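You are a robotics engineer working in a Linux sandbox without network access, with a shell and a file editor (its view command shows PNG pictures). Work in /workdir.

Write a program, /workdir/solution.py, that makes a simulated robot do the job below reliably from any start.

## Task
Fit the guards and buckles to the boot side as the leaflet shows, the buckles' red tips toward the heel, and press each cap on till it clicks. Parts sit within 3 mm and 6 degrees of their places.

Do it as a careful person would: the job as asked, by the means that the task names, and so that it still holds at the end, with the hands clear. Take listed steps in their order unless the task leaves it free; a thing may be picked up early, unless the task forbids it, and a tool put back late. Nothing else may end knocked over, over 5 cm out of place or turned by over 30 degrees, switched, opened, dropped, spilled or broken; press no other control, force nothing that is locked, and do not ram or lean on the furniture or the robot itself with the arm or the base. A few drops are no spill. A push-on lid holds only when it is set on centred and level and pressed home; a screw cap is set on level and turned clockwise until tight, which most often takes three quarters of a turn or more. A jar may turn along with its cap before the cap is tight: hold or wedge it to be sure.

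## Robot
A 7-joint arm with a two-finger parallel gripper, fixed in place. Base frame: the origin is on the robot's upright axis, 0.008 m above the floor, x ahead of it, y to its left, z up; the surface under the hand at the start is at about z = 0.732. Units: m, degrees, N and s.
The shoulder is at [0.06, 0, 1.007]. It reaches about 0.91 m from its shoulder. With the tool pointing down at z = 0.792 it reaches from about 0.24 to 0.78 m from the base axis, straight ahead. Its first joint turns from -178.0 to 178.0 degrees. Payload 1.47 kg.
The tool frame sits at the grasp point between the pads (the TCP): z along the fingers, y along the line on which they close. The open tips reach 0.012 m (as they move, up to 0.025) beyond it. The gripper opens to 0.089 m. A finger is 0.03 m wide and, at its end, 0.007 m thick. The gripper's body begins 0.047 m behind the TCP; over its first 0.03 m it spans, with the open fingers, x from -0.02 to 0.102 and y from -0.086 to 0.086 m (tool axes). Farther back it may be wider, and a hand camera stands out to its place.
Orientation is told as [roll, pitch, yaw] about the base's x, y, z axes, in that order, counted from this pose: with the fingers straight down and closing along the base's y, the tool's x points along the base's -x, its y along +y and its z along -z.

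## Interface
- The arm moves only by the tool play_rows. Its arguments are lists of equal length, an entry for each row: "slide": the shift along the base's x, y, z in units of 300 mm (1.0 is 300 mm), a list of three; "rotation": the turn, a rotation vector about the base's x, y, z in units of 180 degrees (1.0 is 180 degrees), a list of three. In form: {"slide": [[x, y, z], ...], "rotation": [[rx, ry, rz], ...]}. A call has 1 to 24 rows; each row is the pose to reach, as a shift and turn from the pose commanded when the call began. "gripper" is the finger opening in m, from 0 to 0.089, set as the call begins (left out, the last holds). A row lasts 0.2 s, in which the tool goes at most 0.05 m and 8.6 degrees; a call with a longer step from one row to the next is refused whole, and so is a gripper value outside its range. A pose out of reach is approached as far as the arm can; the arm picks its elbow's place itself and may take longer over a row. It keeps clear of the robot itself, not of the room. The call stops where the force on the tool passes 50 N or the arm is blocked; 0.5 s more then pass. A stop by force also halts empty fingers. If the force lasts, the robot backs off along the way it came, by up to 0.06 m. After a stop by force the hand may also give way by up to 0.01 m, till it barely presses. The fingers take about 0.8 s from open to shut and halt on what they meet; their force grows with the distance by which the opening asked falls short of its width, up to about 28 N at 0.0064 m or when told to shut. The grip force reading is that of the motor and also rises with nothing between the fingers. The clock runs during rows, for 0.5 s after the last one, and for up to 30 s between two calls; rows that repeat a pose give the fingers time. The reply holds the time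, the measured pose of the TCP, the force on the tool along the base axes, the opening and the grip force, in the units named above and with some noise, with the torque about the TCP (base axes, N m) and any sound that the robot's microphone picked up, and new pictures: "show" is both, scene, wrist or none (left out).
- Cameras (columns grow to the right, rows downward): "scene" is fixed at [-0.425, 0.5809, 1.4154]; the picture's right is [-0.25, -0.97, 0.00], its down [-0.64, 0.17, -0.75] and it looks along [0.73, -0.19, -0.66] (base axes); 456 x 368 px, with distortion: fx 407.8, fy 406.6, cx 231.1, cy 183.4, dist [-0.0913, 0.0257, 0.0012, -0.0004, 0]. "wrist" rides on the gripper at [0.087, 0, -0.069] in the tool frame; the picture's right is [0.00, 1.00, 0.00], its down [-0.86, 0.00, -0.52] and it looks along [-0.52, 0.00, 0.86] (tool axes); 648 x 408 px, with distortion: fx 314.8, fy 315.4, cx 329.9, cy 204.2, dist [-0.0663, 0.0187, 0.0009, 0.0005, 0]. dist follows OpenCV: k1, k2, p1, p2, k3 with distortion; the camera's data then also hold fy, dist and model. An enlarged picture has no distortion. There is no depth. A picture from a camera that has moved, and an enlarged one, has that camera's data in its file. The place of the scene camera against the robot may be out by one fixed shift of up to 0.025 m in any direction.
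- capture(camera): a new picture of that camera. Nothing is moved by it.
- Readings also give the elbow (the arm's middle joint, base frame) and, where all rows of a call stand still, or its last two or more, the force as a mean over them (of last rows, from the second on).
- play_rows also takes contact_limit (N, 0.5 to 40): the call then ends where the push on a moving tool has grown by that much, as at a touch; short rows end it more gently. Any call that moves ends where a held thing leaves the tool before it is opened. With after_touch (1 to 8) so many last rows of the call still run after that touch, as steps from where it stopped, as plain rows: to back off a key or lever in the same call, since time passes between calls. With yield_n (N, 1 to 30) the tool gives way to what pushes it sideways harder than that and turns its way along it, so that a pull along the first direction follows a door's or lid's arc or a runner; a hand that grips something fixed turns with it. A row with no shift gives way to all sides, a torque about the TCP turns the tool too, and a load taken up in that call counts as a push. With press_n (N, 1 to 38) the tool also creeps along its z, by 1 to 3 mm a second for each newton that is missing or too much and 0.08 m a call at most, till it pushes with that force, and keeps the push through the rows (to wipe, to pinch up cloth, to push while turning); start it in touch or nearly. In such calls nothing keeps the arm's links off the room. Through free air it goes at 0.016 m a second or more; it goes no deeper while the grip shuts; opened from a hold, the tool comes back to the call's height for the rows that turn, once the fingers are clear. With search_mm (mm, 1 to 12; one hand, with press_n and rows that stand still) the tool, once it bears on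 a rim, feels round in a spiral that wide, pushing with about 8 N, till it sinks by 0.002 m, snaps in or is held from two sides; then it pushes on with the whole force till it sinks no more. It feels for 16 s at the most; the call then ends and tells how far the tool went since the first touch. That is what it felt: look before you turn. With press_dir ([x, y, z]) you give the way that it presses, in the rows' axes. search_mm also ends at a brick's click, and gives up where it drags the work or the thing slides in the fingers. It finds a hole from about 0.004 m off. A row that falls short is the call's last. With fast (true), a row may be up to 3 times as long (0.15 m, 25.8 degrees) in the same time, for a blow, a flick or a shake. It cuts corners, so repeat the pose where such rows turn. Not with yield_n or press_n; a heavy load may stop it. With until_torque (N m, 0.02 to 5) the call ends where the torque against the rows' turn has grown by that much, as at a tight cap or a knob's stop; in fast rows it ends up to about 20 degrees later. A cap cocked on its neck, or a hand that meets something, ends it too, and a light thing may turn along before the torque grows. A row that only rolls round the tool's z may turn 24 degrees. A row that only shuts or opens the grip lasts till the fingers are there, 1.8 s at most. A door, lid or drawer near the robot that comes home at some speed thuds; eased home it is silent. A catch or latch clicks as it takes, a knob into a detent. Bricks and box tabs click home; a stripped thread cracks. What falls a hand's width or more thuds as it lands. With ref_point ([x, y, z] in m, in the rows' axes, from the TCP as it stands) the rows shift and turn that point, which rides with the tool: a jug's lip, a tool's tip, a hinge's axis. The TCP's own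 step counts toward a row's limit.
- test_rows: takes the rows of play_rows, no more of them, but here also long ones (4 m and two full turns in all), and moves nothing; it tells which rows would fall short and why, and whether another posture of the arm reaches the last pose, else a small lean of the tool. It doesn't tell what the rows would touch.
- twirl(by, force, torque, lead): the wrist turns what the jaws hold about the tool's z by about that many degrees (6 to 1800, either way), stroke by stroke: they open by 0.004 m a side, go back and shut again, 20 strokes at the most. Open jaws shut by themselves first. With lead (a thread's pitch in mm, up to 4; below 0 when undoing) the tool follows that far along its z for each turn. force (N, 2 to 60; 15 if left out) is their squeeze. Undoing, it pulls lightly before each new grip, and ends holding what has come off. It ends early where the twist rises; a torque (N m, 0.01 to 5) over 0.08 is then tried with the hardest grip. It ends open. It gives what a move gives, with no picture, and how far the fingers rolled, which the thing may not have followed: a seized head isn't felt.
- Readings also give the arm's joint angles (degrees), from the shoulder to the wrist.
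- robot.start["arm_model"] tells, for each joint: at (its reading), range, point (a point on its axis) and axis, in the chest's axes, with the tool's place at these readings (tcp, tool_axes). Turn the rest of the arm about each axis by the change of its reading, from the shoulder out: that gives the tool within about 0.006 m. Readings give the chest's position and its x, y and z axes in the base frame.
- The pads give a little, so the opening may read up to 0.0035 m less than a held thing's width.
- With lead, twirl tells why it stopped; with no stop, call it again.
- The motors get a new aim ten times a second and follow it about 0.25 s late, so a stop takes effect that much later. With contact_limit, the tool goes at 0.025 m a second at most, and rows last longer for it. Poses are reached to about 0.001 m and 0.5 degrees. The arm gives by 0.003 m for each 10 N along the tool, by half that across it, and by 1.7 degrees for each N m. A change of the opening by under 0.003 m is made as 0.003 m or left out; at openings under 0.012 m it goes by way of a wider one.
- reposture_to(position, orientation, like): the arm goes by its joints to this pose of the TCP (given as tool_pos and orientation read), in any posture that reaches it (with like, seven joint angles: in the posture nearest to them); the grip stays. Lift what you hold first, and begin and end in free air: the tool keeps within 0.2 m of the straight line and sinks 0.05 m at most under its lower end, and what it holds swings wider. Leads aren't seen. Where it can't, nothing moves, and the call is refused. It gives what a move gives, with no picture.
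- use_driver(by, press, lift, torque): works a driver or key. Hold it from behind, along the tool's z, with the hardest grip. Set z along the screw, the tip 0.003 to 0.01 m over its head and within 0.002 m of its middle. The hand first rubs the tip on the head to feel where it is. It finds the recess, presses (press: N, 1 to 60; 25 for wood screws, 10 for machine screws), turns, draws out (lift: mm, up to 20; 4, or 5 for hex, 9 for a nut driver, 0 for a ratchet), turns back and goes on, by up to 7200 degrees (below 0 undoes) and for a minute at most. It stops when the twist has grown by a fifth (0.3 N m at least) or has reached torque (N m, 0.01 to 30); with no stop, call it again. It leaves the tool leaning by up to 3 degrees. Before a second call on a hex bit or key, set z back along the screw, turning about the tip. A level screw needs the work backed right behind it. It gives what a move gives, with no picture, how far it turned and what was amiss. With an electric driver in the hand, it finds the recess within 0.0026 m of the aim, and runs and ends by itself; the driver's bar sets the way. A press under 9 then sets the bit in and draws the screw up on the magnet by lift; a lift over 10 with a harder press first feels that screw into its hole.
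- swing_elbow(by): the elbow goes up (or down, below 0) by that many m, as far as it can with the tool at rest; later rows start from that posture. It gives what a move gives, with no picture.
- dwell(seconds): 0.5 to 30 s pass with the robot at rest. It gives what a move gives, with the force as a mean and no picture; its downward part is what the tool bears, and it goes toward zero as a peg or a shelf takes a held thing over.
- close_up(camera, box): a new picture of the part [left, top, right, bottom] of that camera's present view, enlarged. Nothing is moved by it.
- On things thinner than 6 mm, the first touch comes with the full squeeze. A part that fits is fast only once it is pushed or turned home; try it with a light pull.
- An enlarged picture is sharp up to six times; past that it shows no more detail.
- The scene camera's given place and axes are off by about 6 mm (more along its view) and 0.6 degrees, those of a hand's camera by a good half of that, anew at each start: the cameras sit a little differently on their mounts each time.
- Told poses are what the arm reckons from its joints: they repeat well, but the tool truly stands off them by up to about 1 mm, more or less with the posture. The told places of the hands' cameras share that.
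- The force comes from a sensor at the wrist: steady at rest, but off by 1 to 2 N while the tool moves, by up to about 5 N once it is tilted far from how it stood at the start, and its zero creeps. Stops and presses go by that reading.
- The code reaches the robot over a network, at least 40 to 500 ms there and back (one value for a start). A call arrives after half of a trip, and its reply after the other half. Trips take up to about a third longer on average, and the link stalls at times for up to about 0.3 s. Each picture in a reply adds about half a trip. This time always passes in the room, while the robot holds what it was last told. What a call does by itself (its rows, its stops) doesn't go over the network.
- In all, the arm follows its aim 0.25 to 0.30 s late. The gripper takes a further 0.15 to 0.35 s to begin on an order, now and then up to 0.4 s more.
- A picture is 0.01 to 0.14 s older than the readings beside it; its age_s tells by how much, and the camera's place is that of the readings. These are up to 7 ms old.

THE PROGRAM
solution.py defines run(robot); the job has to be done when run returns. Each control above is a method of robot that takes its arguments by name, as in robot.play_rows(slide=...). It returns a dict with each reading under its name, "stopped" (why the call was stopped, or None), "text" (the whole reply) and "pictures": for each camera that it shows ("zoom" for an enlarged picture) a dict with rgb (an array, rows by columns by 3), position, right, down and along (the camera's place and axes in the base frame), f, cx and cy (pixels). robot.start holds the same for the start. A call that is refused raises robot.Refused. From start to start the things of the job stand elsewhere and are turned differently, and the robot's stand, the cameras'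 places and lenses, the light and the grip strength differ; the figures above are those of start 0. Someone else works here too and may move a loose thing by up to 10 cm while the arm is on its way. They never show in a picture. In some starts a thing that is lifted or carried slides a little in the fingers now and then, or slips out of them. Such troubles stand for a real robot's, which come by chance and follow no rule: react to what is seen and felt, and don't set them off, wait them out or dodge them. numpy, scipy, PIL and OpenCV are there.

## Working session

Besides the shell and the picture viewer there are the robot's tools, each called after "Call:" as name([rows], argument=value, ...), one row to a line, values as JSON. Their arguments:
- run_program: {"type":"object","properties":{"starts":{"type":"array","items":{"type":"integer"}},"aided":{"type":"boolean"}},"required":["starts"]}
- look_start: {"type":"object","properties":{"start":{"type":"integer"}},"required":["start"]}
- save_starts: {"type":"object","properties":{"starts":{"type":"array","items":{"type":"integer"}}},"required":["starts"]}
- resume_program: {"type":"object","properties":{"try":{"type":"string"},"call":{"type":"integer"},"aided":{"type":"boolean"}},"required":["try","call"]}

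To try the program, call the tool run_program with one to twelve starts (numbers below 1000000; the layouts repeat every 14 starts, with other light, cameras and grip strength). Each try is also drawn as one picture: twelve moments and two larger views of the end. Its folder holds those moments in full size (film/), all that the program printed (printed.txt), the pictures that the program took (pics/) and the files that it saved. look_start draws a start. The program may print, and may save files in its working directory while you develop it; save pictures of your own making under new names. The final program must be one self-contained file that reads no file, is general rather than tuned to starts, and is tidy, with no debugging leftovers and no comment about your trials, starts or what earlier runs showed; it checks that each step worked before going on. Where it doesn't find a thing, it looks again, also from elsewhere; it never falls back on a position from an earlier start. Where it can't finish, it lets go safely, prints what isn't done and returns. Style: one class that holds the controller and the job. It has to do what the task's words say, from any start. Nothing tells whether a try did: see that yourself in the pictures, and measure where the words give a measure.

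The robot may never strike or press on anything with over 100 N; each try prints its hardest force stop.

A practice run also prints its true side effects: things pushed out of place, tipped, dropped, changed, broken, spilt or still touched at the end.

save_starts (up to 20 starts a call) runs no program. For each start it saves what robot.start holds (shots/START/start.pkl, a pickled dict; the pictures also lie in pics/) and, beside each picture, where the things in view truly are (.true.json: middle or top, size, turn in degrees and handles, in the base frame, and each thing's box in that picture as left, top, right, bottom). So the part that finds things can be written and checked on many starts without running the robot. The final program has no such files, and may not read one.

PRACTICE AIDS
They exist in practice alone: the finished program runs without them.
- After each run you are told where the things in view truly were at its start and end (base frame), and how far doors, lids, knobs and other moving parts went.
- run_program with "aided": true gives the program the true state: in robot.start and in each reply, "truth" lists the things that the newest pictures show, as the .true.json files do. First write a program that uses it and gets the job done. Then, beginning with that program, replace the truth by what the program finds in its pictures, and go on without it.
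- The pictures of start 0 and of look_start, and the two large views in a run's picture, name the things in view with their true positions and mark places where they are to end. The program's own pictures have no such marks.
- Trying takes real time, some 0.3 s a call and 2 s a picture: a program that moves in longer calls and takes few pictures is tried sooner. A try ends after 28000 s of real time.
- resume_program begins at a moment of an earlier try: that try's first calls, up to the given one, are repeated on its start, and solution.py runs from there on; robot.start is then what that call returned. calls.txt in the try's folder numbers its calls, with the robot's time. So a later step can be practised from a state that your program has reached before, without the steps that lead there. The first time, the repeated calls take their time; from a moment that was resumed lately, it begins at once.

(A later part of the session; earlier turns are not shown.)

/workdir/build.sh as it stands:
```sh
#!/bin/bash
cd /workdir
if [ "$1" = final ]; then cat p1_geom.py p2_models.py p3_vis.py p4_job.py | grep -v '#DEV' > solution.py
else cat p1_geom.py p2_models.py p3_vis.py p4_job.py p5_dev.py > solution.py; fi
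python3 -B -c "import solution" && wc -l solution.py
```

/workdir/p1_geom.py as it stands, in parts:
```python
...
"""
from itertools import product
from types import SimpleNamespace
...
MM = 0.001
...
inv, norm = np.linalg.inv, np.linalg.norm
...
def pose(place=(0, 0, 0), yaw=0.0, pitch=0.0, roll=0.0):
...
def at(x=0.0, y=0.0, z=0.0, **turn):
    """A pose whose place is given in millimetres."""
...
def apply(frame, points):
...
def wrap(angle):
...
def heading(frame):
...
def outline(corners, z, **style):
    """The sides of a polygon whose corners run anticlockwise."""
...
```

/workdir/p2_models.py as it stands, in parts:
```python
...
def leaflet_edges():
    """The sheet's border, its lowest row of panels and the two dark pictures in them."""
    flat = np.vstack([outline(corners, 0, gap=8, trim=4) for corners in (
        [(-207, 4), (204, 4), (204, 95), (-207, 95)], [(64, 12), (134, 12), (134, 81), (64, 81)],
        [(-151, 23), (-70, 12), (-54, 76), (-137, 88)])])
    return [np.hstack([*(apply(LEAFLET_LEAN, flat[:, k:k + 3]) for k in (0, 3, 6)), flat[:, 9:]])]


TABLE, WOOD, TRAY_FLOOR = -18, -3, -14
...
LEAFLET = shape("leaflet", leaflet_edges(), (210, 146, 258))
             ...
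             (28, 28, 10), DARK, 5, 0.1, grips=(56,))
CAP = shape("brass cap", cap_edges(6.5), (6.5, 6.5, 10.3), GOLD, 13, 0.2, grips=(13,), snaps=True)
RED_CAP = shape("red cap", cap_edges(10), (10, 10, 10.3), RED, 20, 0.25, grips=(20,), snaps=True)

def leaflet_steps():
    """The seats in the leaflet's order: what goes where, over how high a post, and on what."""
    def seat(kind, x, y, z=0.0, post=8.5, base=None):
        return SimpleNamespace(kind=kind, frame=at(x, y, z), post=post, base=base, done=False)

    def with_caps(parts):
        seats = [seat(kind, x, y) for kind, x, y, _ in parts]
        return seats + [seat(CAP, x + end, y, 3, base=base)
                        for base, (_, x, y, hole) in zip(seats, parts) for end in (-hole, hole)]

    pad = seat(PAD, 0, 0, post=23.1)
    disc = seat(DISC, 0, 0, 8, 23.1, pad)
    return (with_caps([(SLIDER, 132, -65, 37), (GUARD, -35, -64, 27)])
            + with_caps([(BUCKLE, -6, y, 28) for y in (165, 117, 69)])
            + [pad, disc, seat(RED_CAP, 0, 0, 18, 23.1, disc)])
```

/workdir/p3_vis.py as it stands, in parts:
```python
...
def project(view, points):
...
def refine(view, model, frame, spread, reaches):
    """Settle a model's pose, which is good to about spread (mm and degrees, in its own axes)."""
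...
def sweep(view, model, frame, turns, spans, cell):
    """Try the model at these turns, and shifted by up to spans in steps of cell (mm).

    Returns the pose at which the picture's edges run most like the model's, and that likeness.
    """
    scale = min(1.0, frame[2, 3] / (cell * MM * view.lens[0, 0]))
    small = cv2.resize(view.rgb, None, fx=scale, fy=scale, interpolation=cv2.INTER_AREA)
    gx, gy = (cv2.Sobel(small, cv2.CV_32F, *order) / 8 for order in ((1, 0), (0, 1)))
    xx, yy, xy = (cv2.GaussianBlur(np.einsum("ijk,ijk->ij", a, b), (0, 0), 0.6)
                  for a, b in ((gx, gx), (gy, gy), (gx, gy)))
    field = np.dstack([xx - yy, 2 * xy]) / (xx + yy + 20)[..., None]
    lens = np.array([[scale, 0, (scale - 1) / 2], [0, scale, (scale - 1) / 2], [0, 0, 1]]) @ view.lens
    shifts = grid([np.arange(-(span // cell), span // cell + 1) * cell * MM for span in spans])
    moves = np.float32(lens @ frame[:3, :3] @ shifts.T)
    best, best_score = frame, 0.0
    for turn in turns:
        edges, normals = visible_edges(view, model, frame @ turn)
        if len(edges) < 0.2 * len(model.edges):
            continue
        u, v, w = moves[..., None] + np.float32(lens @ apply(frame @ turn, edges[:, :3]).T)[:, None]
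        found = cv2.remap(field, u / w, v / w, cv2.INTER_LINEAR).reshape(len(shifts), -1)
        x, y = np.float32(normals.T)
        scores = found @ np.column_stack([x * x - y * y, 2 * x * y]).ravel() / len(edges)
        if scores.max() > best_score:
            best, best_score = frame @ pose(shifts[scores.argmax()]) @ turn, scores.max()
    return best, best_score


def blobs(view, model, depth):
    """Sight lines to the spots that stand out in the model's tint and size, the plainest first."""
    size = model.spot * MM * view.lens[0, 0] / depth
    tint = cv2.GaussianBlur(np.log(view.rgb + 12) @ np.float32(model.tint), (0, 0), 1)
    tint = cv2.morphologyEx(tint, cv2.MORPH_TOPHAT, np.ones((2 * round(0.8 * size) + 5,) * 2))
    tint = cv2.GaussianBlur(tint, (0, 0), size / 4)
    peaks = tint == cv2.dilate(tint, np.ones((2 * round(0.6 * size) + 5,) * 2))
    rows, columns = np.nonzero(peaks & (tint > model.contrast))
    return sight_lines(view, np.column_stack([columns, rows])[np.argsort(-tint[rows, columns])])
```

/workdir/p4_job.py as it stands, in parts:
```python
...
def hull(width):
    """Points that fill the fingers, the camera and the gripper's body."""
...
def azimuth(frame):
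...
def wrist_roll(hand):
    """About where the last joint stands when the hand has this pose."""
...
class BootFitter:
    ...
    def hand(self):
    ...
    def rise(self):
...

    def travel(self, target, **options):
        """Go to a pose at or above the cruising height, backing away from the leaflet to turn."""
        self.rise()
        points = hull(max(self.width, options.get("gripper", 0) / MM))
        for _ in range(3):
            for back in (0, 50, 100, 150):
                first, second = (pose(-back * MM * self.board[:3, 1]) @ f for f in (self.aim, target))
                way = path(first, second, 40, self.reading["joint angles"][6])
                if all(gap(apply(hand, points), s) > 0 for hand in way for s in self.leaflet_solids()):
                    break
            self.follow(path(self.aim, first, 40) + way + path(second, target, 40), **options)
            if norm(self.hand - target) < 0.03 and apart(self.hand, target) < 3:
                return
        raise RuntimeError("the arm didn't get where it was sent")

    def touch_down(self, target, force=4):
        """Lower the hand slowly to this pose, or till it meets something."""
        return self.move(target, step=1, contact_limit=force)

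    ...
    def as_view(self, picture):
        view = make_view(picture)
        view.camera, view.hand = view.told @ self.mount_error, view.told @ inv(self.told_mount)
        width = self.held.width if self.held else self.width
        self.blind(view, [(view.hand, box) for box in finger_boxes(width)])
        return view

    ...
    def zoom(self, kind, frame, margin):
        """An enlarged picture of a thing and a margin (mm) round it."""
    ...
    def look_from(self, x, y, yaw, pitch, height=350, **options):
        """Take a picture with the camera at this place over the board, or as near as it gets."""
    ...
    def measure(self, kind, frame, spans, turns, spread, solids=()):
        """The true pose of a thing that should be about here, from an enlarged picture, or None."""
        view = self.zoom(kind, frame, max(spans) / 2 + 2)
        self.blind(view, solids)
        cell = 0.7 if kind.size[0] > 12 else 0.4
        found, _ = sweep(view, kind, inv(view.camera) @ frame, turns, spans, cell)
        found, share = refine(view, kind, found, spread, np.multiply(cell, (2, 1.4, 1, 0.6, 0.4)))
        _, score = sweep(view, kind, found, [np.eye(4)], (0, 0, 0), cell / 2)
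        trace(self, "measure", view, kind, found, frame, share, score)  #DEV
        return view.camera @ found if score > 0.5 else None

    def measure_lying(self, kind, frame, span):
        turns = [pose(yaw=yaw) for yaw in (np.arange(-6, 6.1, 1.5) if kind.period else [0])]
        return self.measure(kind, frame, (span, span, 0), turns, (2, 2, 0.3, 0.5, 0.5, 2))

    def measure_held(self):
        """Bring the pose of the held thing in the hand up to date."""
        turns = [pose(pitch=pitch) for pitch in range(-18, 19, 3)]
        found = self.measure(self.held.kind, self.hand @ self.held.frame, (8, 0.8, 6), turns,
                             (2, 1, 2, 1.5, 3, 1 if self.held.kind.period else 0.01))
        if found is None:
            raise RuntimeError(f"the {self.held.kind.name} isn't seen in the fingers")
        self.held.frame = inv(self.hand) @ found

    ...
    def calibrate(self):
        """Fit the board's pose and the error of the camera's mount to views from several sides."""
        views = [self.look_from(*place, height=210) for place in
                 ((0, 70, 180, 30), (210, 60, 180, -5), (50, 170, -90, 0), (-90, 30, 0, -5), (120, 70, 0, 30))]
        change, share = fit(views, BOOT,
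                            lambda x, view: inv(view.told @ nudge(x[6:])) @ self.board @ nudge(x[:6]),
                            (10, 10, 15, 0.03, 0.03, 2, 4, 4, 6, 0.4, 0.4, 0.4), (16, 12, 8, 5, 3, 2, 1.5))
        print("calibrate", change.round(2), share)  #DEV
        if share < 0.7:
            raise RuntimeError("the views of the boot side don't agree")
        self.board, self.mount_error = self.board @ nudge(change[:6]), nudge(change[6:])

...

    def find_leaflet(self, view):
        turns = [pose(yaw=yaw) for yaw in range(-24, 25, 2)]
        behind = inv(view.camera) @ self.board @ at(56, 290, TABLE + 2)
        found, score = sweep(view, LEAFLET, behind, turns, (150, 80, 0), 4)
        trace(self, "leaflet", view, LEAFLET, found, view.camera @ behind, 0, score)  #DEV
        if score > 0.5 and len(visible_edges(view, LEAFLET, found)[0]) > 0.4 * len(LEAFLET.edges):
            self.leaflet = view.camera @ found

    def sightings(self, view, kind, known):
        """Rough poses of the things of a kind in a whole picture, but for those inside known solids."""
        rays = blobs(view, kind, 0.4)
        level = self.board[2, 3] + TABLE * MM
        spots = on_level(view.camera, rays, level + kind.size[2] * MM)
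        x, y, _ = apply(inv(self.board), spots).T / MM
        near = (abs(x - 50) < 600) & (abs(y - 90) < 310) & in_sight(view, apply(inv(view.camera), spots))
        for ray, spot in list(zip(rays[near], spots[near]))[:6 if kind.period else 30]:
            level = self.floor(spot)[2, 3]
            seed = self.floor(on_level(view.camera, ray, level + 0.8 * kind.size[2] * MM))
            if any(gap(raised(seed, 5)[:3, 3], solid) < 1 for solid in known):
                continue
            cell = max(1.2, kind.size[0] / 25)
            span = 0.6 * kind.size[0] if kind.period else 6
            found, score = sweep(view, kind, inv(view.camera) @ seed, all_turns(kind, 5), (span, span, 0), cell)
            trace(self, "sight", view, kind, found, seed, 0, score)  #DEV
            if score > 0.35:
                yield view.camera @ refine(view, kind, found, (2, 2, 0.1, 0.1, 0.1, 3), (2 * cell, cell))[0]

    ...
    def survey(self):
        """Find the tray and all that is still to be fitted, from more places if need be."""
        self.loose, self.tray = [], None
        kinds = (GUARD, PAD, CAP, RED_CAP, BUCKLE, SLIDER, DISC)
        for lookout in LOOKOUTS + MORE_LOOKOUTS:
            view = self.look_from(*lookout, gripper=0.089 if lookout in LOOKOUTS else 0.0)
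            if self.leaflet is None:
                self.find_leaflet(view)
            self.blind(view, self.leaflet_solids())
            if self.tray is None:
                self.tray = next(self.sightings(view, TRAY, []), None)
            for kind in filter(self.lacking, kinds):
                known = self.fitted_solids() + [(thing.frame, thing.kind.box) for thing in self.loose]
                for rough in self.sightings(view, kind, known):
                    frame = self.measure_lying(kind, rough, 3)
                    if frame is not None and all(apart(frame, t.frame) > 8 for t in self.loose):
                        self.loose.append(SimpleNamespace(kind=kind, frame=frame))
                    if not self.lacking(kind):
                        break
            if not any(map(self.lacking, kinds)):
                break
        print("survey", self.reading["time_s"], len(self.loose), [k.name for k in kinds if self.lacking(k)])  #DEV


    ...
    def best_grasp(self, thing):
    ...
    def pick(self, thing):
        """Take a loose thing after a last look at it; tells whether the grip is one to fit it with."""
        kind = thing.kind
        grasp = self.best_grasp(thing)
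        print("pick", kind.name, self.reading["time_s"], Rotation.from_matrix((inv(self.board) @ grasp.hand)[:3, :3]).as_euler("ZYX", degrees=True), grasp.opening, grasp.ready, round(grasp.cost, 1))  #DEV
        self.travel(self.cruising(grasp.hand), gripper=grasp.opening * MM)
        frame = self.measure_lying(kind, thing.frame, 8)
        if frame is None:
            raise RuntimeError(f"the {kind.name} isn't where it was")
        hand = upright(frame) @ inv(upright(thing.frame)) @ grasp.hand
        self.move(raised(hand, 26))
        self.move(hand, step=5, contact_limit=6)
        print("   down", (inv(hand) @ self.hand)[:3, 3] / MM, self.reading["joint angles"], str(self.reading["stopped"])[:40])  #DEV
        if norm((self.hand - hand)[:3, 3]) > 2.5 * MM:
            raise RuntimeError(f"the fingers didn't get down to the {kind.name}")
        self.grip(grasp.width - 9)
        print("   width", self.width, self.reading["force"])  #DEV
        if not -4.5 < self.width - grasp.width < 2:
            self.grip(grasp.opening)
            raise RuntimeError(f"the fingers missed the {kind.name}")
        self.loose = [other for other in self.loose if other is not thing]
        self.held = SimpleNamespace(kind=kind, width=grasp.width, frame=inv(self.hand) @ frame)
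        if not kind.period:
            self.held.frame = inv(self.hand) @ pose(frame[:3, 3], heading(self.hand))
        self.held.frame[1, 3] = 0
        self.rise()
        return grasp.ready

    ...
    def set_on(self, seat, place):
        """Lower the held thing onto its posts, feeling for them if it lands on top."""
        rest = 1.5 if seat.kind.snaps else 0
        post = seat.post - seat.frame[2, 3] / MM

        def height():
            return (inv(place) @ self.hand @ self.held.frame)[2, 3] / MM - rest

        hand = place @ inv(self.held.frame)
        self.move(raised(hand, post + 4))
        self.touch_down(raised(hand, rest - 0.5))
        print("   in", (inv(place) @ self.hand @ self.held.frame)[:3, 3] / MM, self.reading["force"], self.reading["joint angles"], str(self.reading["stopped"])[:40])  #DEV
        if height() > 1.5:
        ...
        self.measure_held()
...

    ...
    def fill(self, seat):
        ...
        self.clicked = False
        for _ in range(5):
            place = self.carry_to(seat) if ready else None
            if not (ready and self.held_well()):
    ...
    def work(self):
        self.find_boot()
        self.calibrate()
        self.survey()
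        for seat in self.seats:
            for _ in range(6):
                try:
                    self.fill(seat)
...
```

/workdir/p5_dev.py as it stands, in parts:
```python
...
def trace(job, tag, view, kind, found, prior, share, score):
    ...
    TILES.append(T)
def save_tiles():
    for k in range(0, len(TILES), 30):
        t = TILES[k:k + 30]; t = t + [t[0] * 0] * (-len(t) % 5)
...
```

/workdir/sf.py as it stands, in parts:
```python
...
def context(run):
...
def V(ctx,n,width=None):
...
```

View /workdir/runs/012_start10/tiles2.jpg

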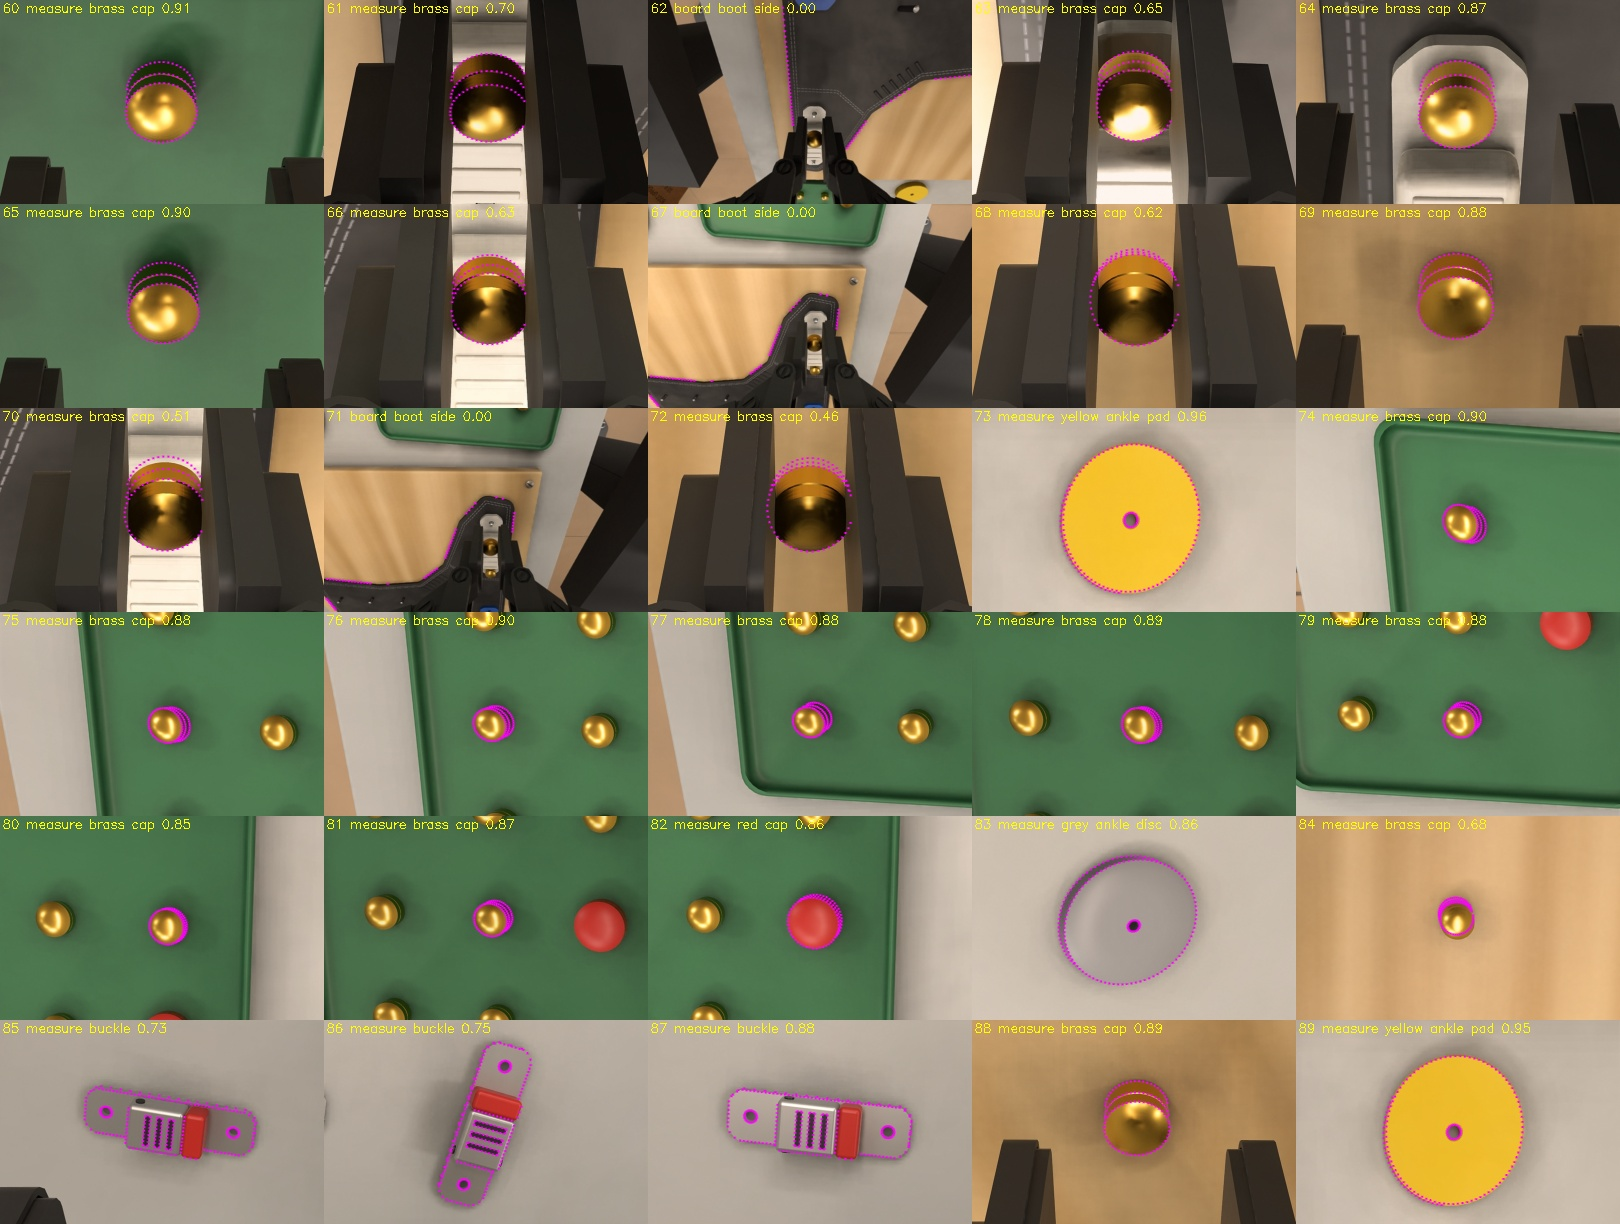

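```bash
cd /workdir && python3 - <<'E'
s=open('p3_vis.py').read()
s=s.replace('''    best, best_score = frame, 0.0
''','''    stray = 0.05 * norm(shifts / MM, axis=1) / max(*spans, 1)
    best, best_score = frame, 0.0
''')
s=s.replace("2 * x * y]).ravel() / len(edges)","2 * x * y]).ravel() / len(edges) - stray")
s=s.replace('''def blobs(''','''def locate(view, model, frame, turns, spans, spread):
    """Sweep and refine at each turn in order, till one fits well; the best pose and how well it fits."""
    cell = 0.7 if model.size[0] > 12 else 0.25
    best, best_merit = frame, 0.0
    for turn in turns:
        found, _ = sweep(view, model, frame, [turn], spans, cell)
        found, share = refine(view, model, found, spread, np.multiply(cell, (2.4, 1.6, 1, 0.7, 0.5)))
        merit = share * sweep(view, model, found, [np.eye(4)], (0, 0, 0), 0.6 * cell)[1]
        if merit > 1.1 * best_merit:
            best, best_merit = found, merit
        if merit > 0.5:
            break
    return best, best_merit


def blobs(''')
open('p3_vis.py','w').write(s)
s=open('p4_job.py').read()
a=s.index("        cell = 0.7 if kind.size[0] > 12"); b=s.index("    def measure_lying")
s=s[:a]+'''        found, merit = locate(view, kind, inv(view.camera) @ frame, turns, spans, spread)
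        trace(self, "measure", view, kind, found, frame, 0, merit)  #DEV
        return view.camera @ found if merit > 0.27 else None

'''+s[b:]
s=s.replace("(np.arange(-6, 6.1, 1.5) if kind.period else [0])","((0, -4, 4) if kind.period else [0])")
s=s.replace("for pitch in range(-18, 19, 3)]","for pitch in sorted(range(-24, 25, 6), key=abs)]")
s=s.replace("rest = 1.5 if","rest = 1.3 if")
open('p4_job.py','w').write(s)
s=open('p2_models.py').read()
s=s.replace("6.5, 10.3)","6.5, 10)").replace("10, 10.3)","10, 10)").replace("x + end, y, 3,","x + end, y, 4,").replace("0, 0, 18, 23.1","0, 0, 18.5, 23.1")
open('p2_models.py','w').write(s)
E
./build.sh; cat > t1.py <<'E'
from sf import *
import time
for r in ('011','012'):
    c=context(r)
    for f in sorted(glob.glob(c[0]+'/pics/*zoom.png'))[25:]:
        v=V(c,int(f[-12:-9]),13)
        F=inv(v.camera)@v.hand@at(8,0,-26.4)
        if np.abs(project(v,apply(F,[0,0,.005]))-v.size/2).max()>40 or v.hand[2,3]>.85 or v.lens[0,0]<1300: continue
        t=time.time()
        G,m=locate(v,CAP,F@at(np.random.uniform(-3,3),0,np.random.uniform(-3,3),pitch=np.random.uniform(-6,6)),[pose(pitch=p) for p in sorted(range(-24,25,6),key=abs)],(8,.8,6),(2,1,2,1.5,3,.01))
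        H=inv(v.hand)@v.camera@G
        print(f[-12:-9],H[:3,3]*1e3,Rotation.from_matrix(H[:3,:3]).as_euler('xyz',degrees=True)[:2],round(m,2),round(time.time()-t,2))
E
python3 t1.py | awk 'NR%2==0' | head -60
```

```text
948 solution.py
102 [  9.19   0.66 -25.11] [ 0.04 -1.7 ] 0.57 0.02
166 [  8.33   0.64 -26.72] [-0.09  0.01] 0.63 0.02
183 [  8.21   0.63 -26.31] [-0.11 -0.14] 0.59 0.02
200 [  8.8    0.67 -26.74] [ 0.17 -0.16] 0.64 0.02
217 [  9.05   0.65 -26.74] [-0.1 -0.1] 0.63 0.02
233 [  9.13   0.62 -26.87] [-0.28  0.03] 0.62 0.02
285 [  7.56   0.61 -26.84] [-0.26 -0.22] 0.55 0.03
301 [  8.55   0.63 -26.84] [-0.12 -0.26] 0.59 0.03
147 [  8.27   0.62 -26.46] [-0.14 -0.11] 0.56 0.02
171 [  8.79   0.62 -27.09] [-0.24 -0.07] 0.69 0.02
188 [  8.11   0.61 -26.21] [-0.29  0.09] 0.61 0.03
261 [  8.35   0.74 -28.12] [ 0.81 -3.33] 0.27 0.21
277 [  8.28   0.66 -26.32] [0.31 0.04] 0.54 0.03
317 [  7.25   0.65 -26.84] [0.19 0.06] 0.6 0.03
333 [  8.47   0.62 -26.84] [-0.23 -0.26] 0.65 0.02
349 [  8.13   0.66 -26.92] [0.38 0.02] 0.63 0.03
365 [  8.91   0.64 -25.83] [0.01 0.03] 0.57 0.03
381 [  7.98   0.64 -26.02] [ 0.01 -0.25] 0.56 0.03
420 [  8.88   0.66 -26.6 ] [ 0.27 -0.  ] 0.51 0.02
435 [  8.59   0.63 -26.79] [-0.02  0.17] 0.55 0.03
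451 [  8.58   0.63 -26.53] [-0.07 -0.27] 0.54 0.03
467 [  7.84   0.63 -26.54] [ 0.05 -0.32] 0.56 0.02
483 [  7.84   0.64 -26.21] [ 0.07 -0.29] 0.54 0.03
498 [  8.65   0.64 -26.01] [-0.01  0.13] 0.56 0.03
538 [  7.95   0.63 -26.37] [-0.13  0.12] 0.6 0.03
553 [  8.7    0.66 -26.99] [0.12 0.04] 0.59 0.03
569 [  8.18   0.65 -26.87] [0.14 0.08] 0.64 0.02
585 [  8.49   0.65 -26.67] [0.11 0.31] 0.62 0.03
600 [  7.37   0.64 -26.36] [ 0.09 -0.16] 0.57 0.02
```

```bash
cd /workdir && python3 - <<'E'
s=open('p4_job.py').read()
s=s.replace("width = self.held.width if self.held else self.width","width = self.held.width - 2 if self.held else self.width")
s=s.replace('''        self.rise()
        points = hull(''','''        self.rise()
        self.lift_elbow()
        points = hull(''')
s=s.replace('''    def travel(self''','''    def lift_elbow(self):
        """Turns of the hand swing the elbow aside; bring it back on top."""
        if abs(self.reading["joint angles"][2]) > 25:
            before = self.reading  #DEV
            self.reading = self.robot.swing_elbow(by=0.2)
            print("   elbow", round(self.reading["time_s"] - before["time_s"], 1), before["joint angles"], self.reading["joint angles"], np.subtract(self.reading["tool_pos"], before["tool_pos"]) / MM, self.reading["text"].split("chest axes")[-1].split("\\n")[1:])  #DEV

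    def travel(self''')
s=s.replace("for _ in range(6):\n                try:","for _ in range(3):\n                try:").replace("for _ in range(5):\n            place","for _ in range(3):\n            place")
open('p4_job.py','w').write(s)
s=open('p5_dev.py').read()
s=s.replace('''def save_tiles():''','''def save_tiles():
    print(" " * 2500)''')
open('p5_dev.py','w').write(s)
E
./build.sh; sed -i 's/        for seat in self.seats:\n            for _//' solution.py; python3 - <<'E'
s=open('/workdir/solution.py').read()
s=s.replace("        for seat in self.seats:\n            for _ in range(3)","        for seat in self.seats[:1]:\n            for _ in range(3)")
open('/workdir/solution.py','w').write(s)
E
```

```text
957 solution.py
```

Call:
run_program(starts=[3])

```text
start 3: the program ran to its end; ended at 92 s after 72 calls; force stops 0; side effects: none; picture: runs/013_start3/film.png
truly, at the start (base frame, m): blue heel guard middle [0.473, 0.35, 0.752], turned 176.0 degrees; white toe slider middle [0.563, 0.525, 0.752], turned -48.0 degrees; lever buckle middle [0.343, 0.215, 0.753], turned 94.0 degrees; lever buckle middle [0.318, 0.412, 0.753], turned 130.0 degrees; lever buckle middle [0.438, 0.49, 0.753], turned -66.0 degrees; yellow ankle pad middle [0.725, -0.193, 0.749], turned 17.0 degrees; grey ankle disc middle [0.851, -0.26, 0.75], turned 3.0 degrees; brass rivet cap middle [0.553, -0.197, 0.754], turned -84.0 degrees; brass rivet cap middle [0.557, -0.239, 0.754], turned -84.0 degrees; brass rivet cap middle [0.561, -0.282, 0.754], turned -84.0 degrees; brass rivet cap middle [0.565, -0.325, 0.754], turned -84.0 degrees; brass rivet cap middle [0.596, -0.192, 0.754], turned -84.0 degrees; brass rivet cap middle [0.6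, -0.235, 0.754], turned -84.0 degrees; brass rivet cap middle [0.604, -0.278, 0.754], turned -84.0 degrees; brass rivet cap middle [0.608, -0.321, 0.754], turned -84.0 degrees; brass rivet cap middle [0.638, -0.188, 0.754], turned -84.0 degrees
truly, at the end (base frame, m): white toe slider middle [0.464, -0.019, 0.77], turned -75.0 degrees; lever buckle middle [0.343, 0.215, 0.753], turned 94.0 degrees; lever buckle middle [0.318, 0.412, 0.753], turned 130.0 degrees; lever buckle middle [0.438, 0.49, 0.753], turned -66.0 degrees; yellow ankle pad middle [0.725, -0.193, 0.749], turned 17.0 degrees; grey ankle disc middle [0.851, -0.26, 0.75], turned 3.0 degrees; brass rivet cap middle [0.553, -0.197, 0.754], turned -84.0 degrees; brass rivet cap middle [0.557, -0.239, 0.754], turned -84.0 degrees; brass rivet cap middle [0.561, -0.282, 0.754], turned -84.0 degrees; brass rivet cap middle [0.565, -0.325, 0.754], turned -84.0 degrees; brass rivet cap middle [0.596, -0.192, 0.754], turned -84.0 degrees; brass rivet cap middle [0.6, -0.235, 0.754], turned -84.0 degrees; brass rivet cap middle [0.604, -0.278, 0.754], turned -84.0 degrees; brass rivet cap middle [0.608, -0.321, 0.754], turned -84.0 degrees; brass rivet cap middle [0.638, -0.188, 0.754], turned -84.0 degrees; brass rivet cap middle [0.643, -0.231, 0.754], turned -84.0 degrees
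                                                                                                                                                                                                                                                                                                                                                                                                                                                                                                                                                                                                                                                                                                                                                                                                                                                                                                                                                                                                                                                                                                                                                                                                                                                                                                                                                                                                                                                                                                                                                                                                                                                                                                                                                                                                                                                                                                                                                                                                                                                                                                                                                                                                                                                                                                                                                                                                                                                                 
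[np.True_, False, False, False, False, False, False, False, False, False, False, False, False, False, False, False, False, False]
```

```bash
cd /workdir; grep -v " sight \|measure brass" runs/013_start3/printed.txt | cut -c1-330
```

```text
  [0] boot boot side: at [-23.7 359.7 760. ] -0.0 d [0. 0. 0.] [0. 0. 0.] share 0.00 score 0.00 n 0
  [1] boot boot side: at [ 110.5 -386.8  764.3] -0.2 d [-4.3  1.   4.3] [ 0.  -0.  -0.2] share 0.20 score 0.00 n 25
  [2] boot boot side: at [495.5 126.1 766.6] -75.6 d [17.6  8.4  6.6] [  0.1  -0.1 -75.6] share 1.00 score 0.97 n 190
   elbow 1.5 [55.2, -12.1, -39.5, 105.0, -9.3, 72.6, 6.8] [55.2, -12.1, -39.5, 105.0, -9.3, 72.6, 6.7] [-0.1  0.1 -0.1] []
   elbow 1.2 [55.9, 25.1, -27.8, 106.0, -20.1, 61.3, 116.1] [55.8, 25.0, -27.8, 106.1, -20.1, 61.2, 116.1] [-0.1 -0.2 -0.2] []
   elbow 1.3 [26.5, 15.3, -27.7, 108.1, 13.9, 60.4, 68.1] [26.6, 15.3, -27.7, 108.1, 13.8, 60.4, 68.2] [ 0.   0.3 -0.1] []
calibrate [-0.31 -1.4  -3.26  0.04  0.04  0.04 -0.94  0.37  4.04  0.06  0.08 -0.02] 0.9972144846796658
  [3] leaflet leaflet: at [ 56. 290. -16.] -0.0 d [0. 0. 0.] [ 0. -0. -0.] share 0.00 score 0.00 n 13
  [4] measure yellow ankle pad: at [367.  144.7 -17.1] -0.0 d [0.4 0.5 0.8] [ 0.8 -0.8 -0. ] share 0.00 score 0.81 n 152
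  [15] measure red cap: at [425.3  48.5 -13.6] -0.0 d [0.1 0.4 0.5] [ 0.1 -0.3 -0. ] share 0.00 score 0.71 n 94
  [16] measure grey ankle disc: at [463.1 249.7 -17.7] -0.0 d [0.4 0.2 0.3] [ 0.1 -0.1 -0. ] share 0.00 score 0.84 n 155
  [17] leaflet leaflet: at [ 16. 258. -16.] -6.0 d [-40. -32.   0.] [-0. -0. -6.] share 0.00 score 0.53 n 118
  [18] measure white toe slider: at [205.  -87.2   0.1] 89.9 d [-1.  -3.4  0.1] [-0.7  0.1  6. ] share 0.00 score 0.02 n 151
  [19] measure blue heel guard: at [-222.5   35.6  -17.7] 71.0 d [-0.7  0.2  0.3] [ 0.9 -0.7  0. ] share 0.00 score 0.73 n 285
  [20] measure buckle: at [-124.6 -124.3  -17.6] 169.6 d [0.3 0.4 0.5] [ 0.2  0.1 -0.3] share 0.00 score 0.76 n 242
  [21] measure buckle: at [-321.8  -99.2  -17.5] -154.2 d [ 0.4 -0.1  0.5] [ 0.1 -0.2 -0. ] share 0.00 score 0.70 n 257
  [22] measure buckle: at [-367.6   36.3  -17.5] 9.1 d [-0.4 -0.3  0.4] [-0.3  0.2  0.5] share 0.00 score 0.62 n 281
  [23] measure white toe slider: at [-370.2  166.8  -18. ] 28.0 d [-0.9 -0.1 -0. ] [ 0.1  0.1 -0.1] share 0.00 score 0.75 n 344
survey 44.0 18 []
pick white toe slider 44.0 [-61.97   4.94   0.01] 64 False 33.8
  [24] measure white toe slider: at [-369.7  166.7  -17.8] 28.1 d [ 0.3 -0.3  0.3] [ 0.3 -0.2  0. ] share 0.00 score 0.65 n 353
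   down [ 0.53  0.5  -0.87] [34.3, 67.4, 26.9, 49.3, -28.2, 63.1, 14.1] None
   width 50.0 [-0.2, 0.3, 0.5]
   elbow 1.1 [34.6, 63.5, 27.4, 47.7, -26.8, 68.4, 13.3] [38.2, 62.2, 18.6, 47.9, -18.3, 67.1, 10.5] [ 0.4 -0.3 -0.3] []
  [25] measure white toe slider: at [140.2  89.6  34. ] 0.1 d [-0.2 -0.5 -0.6] [ 0.5  0.1 -0. ] share 0.00 score 0.31 n 232
pick white toe slider 71.0 [ 0.   -0.04 -0.04] 36 True 1.2
  [26] measure white toe slider: at [140.1  91.2  -2.5] 0.1 d [0.1 1.2 0.5] [-0.3  0.1  0.1] share 0.00 score 0.85 n 365
   down [ 0.21  0.03 -0.31] [-20.2, 32.4, 23.8, 106.7, -17.9, 44.5, -91.1] None
   width 22.0 [0.0, 0.3, 0.2]
   elbow 1.2 [-21.2, 28.7, 25.3, 106.0, -15.7, 48.7, -92.5] [-7.7, 26.6, 10.1, 106.3, -6.1, 47.5, -98.9] [ 0.4 -0.3  0.1] []
  [27] measure white toe slider: at [131.9 -65.5  33.6] -0.4 d [-0.1 -0.1  0.4] [ 0.4  0.  -0.6] share 0.00 score 0.86 n 242
  [28] board boot side: at [ 0.6 -0.3  0. ] 0.0 d [ 0.6 -0.3  0. ] [-0. -0.  0.] share 1.00 score 0.00 n 45
   in [0.21 0.43 0.94] [-0.3, -0.2, 0.4] [-13.2, 6.6, 10.3, 142.3, -2.2, 31.2, -105.9] stopped in row 13: the force on the tool
  [29] measure white toe slider: at [132.8 -65.    0.8] 0.2 d [ 0.  -0.1 -0.2] [ 0.2 -0.  -0. ] share 0.00 score 0.76 n 242
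   seated [0.25 0.33 0.79]
  [30] measure white toe slider: at [132.8 -64.9   0.7] 0.2 d [0.8 0.1 0.7] [-0.5  0.1  0.2] share 0.00 score 0.80 n 365
                                                                                                                                                                                                                                                                                                                                          
[np.True_, False, False, False, False, False, False, False, False, False, False, False, False, False, False, False, False, False]
```

View /workdir/runs/013_start3/tiles0.jpg

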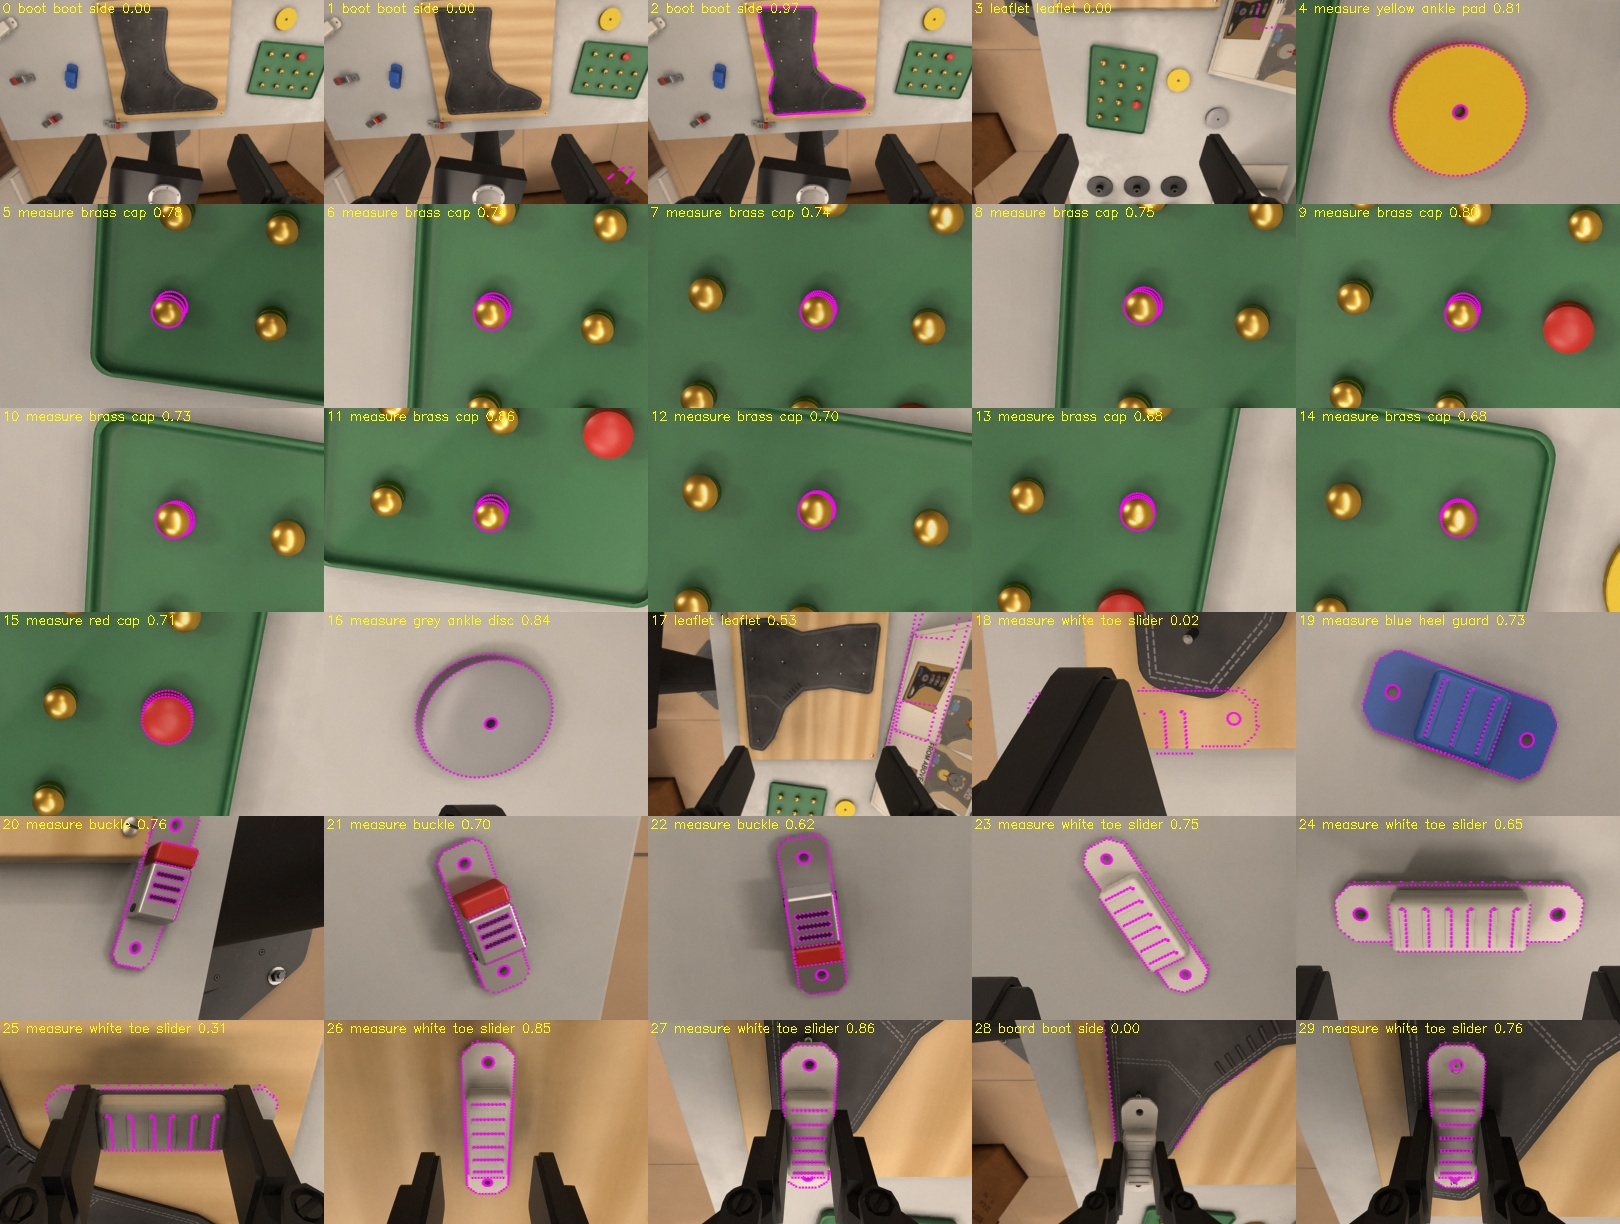

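```bash
cd /workdir && python3 - <<'E'
s=open('p4_job.py').read()
a=s.index("    def lift_elbow"); b=s.index("    def travel(self")
s=s[:a]+s[b:]
s=s.replace("        self.lift_elbow()\n","")
s=s.replace('''    def touch_down(''','''    def lift_elbow(self):
        """Turns of the hand swing the elbow aside; when it is far over, bring it back on top."""
        joints = self.reading["joint angles"]
        if abs(joints[2]) > 70:
            hand = self.board @ at(60, 20, 160, yaw=wrap(heading(self.aim) - heading(self.board)))
            self.travel(hand)
            joints = self.reading["joint angles"]  #DEV
            like = [azimuth(hand), 10, 0, 120, 0, 50, wrist_roll(hand)]
            with suppress(self.robot.Refused):
                self.reading = self.robot.reposture_to(position=hand[:3, 3].tolist(), like=like,
                                                       orientation=[0, 0, heading(hand)])
                self.aim = self.hand
            print("   elbow", joints, self.reading["joint angles"])  #DEV

    def touch_down(''')
s=s.replace('''        views = [self.look_from(*place, height=210) for place in
                 ((0, 70, 180, 30), (210, 60, 180, -5), (50, 170, -90, 0), (-90, 30, 0, -5), (120, 70, 0, 30))]''',
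'''        views = [self.look_from(*place, height=210) for place in
                 ((0, 70, 180, 30), (210, 60, 180, -5), (50, 170, -90, 0), (-90, 30, 0, -5), (120, 70, 0, 30))]''')
a=s.index("    def find_leaflet"); b=s.index("    def sightings")
s=s[:a]+'''    def find_leaflet(self):
        """Find the leaflet that stands behind the board, so as to keep clear of it."""
        turns = [pose(yaw=yaw) for yaw in np.arange(-24, 25, 1.5)]
        for x in (100, -50, 250):
            view = self.look_from(x, 250, -90, 24, height=380)
            behind = inv(view.camera) @ self.board @ at(x, 280, TABLE + 2)
            found, score = sweep(view, LEAFLET, behind, turns, (150, 75, 0), 3)
            trace(self, "leaflet", view, LEAFLET, found, view.camera @ behind, 0, score)  #DEV
            if score > 0.5:
                self.leaflet = view.camera @ found
                return

'''+s[b:]
s=s.replace('''            if self.leaflet is None:
                self.find_leaflet(view)
''','')
s=s.replace('''        self.calibrate()
        self.survey()''','''        self.calibrate()
        self.find_leaflet()
        self.survey()''')
s=s.replace('''        kind = thing.kind
        grasp = self.best_grasp(thing)''','''        kind = thing.kind
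        self.lift_elbow()
        grasp = self.best_grasp(thing)''')
a=s.index("        turns = [pose(pitch=pitch) for pitch in sorted"); b=s.index("        if found is None:\n            raise RuntimeError(f\"the {self.held.kind.name} isn't seen")
s=s[:a]+'''        kind, spot = self.held.kind, pose(self.held.frame[:3, 3])
        turns = [pose(pitch=pitch) @ inv(spot) @ self.held.frame for pitch in sorted(range(-24, 25, 6), key=abs)]
        found = self.measure(kind, self.hand @ spot, (8, 1, 6), turns, (2, 2, 2, 2, 2, 1 if kind.period else 0.01))
'''+s[b:]
s=s.replace("view = self.zoom(kind, frame, max(spans) / 2 + 2)","view = self.zoom(kind, frame @ turns[0], max(spans) / 2 + 2)")
s=s.replace('view, kind, found, frame, 0, merit)','view, kind, found, frame @ turns[0], 0, merit)')
open('p4_job.py','w').write(s)
s=open('p1_geom.py').read()
s=s.replace("from itertools import product","from contextlib import suppress\nfrom itertools import product")
open('p1_geom.py','w').write(s)
s=open('p2_models.py').read()
s=s.replace('''    flat = np.vstack([outline(corners, 0, gap=8, trim=4) for corners in (
        [(-207, 4), (204, 4), (204, 95), (-207, 95)], [(64, 12), (134, 12), (134, 81), (64, 81)],
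        [(-151, 23), (-70, 12), (-54, 76), (-137, 88)])])''','''    flat = np.vstack([outline([(-207, 4), (204, 4), (204, 95), (-207, 95)], 0, gap=14, trim=4),
                      outline([(64, 12), (134, 12), (134, 81), (64, 81)], 0, gap=7, trim=4),
                      outline([(-151, 23), (-70, 12), (-54, 76), (-137, 88)], 0, gap=7, trim=4)])''')
open('p2_models.py','w').write(s)
E
./build.sh; sed -i 's/        for seat in self.seats:$/        for seat in self.seats[:0]:/; s/print(" " \* 2500)/pass/' solution.py; cat >> solution.py <<'E'
import builtins
_f = open("log.txt", "w")
def print(*a): builtins.print(*a, file=_f, flush=True)
E
python3 - <<'E'
s=open('/workdir/p5_dev.py').read()
s=s.replace('    print(" " * 2500)\n','')
s+='''import builtins
def print(*a):
    with open("log.txt", "a") as f: builtins.print(*a, file=f)
'''
open('/workdir/p5_dev.py','w').write(s)
E
```

```text
968 solution.py
```

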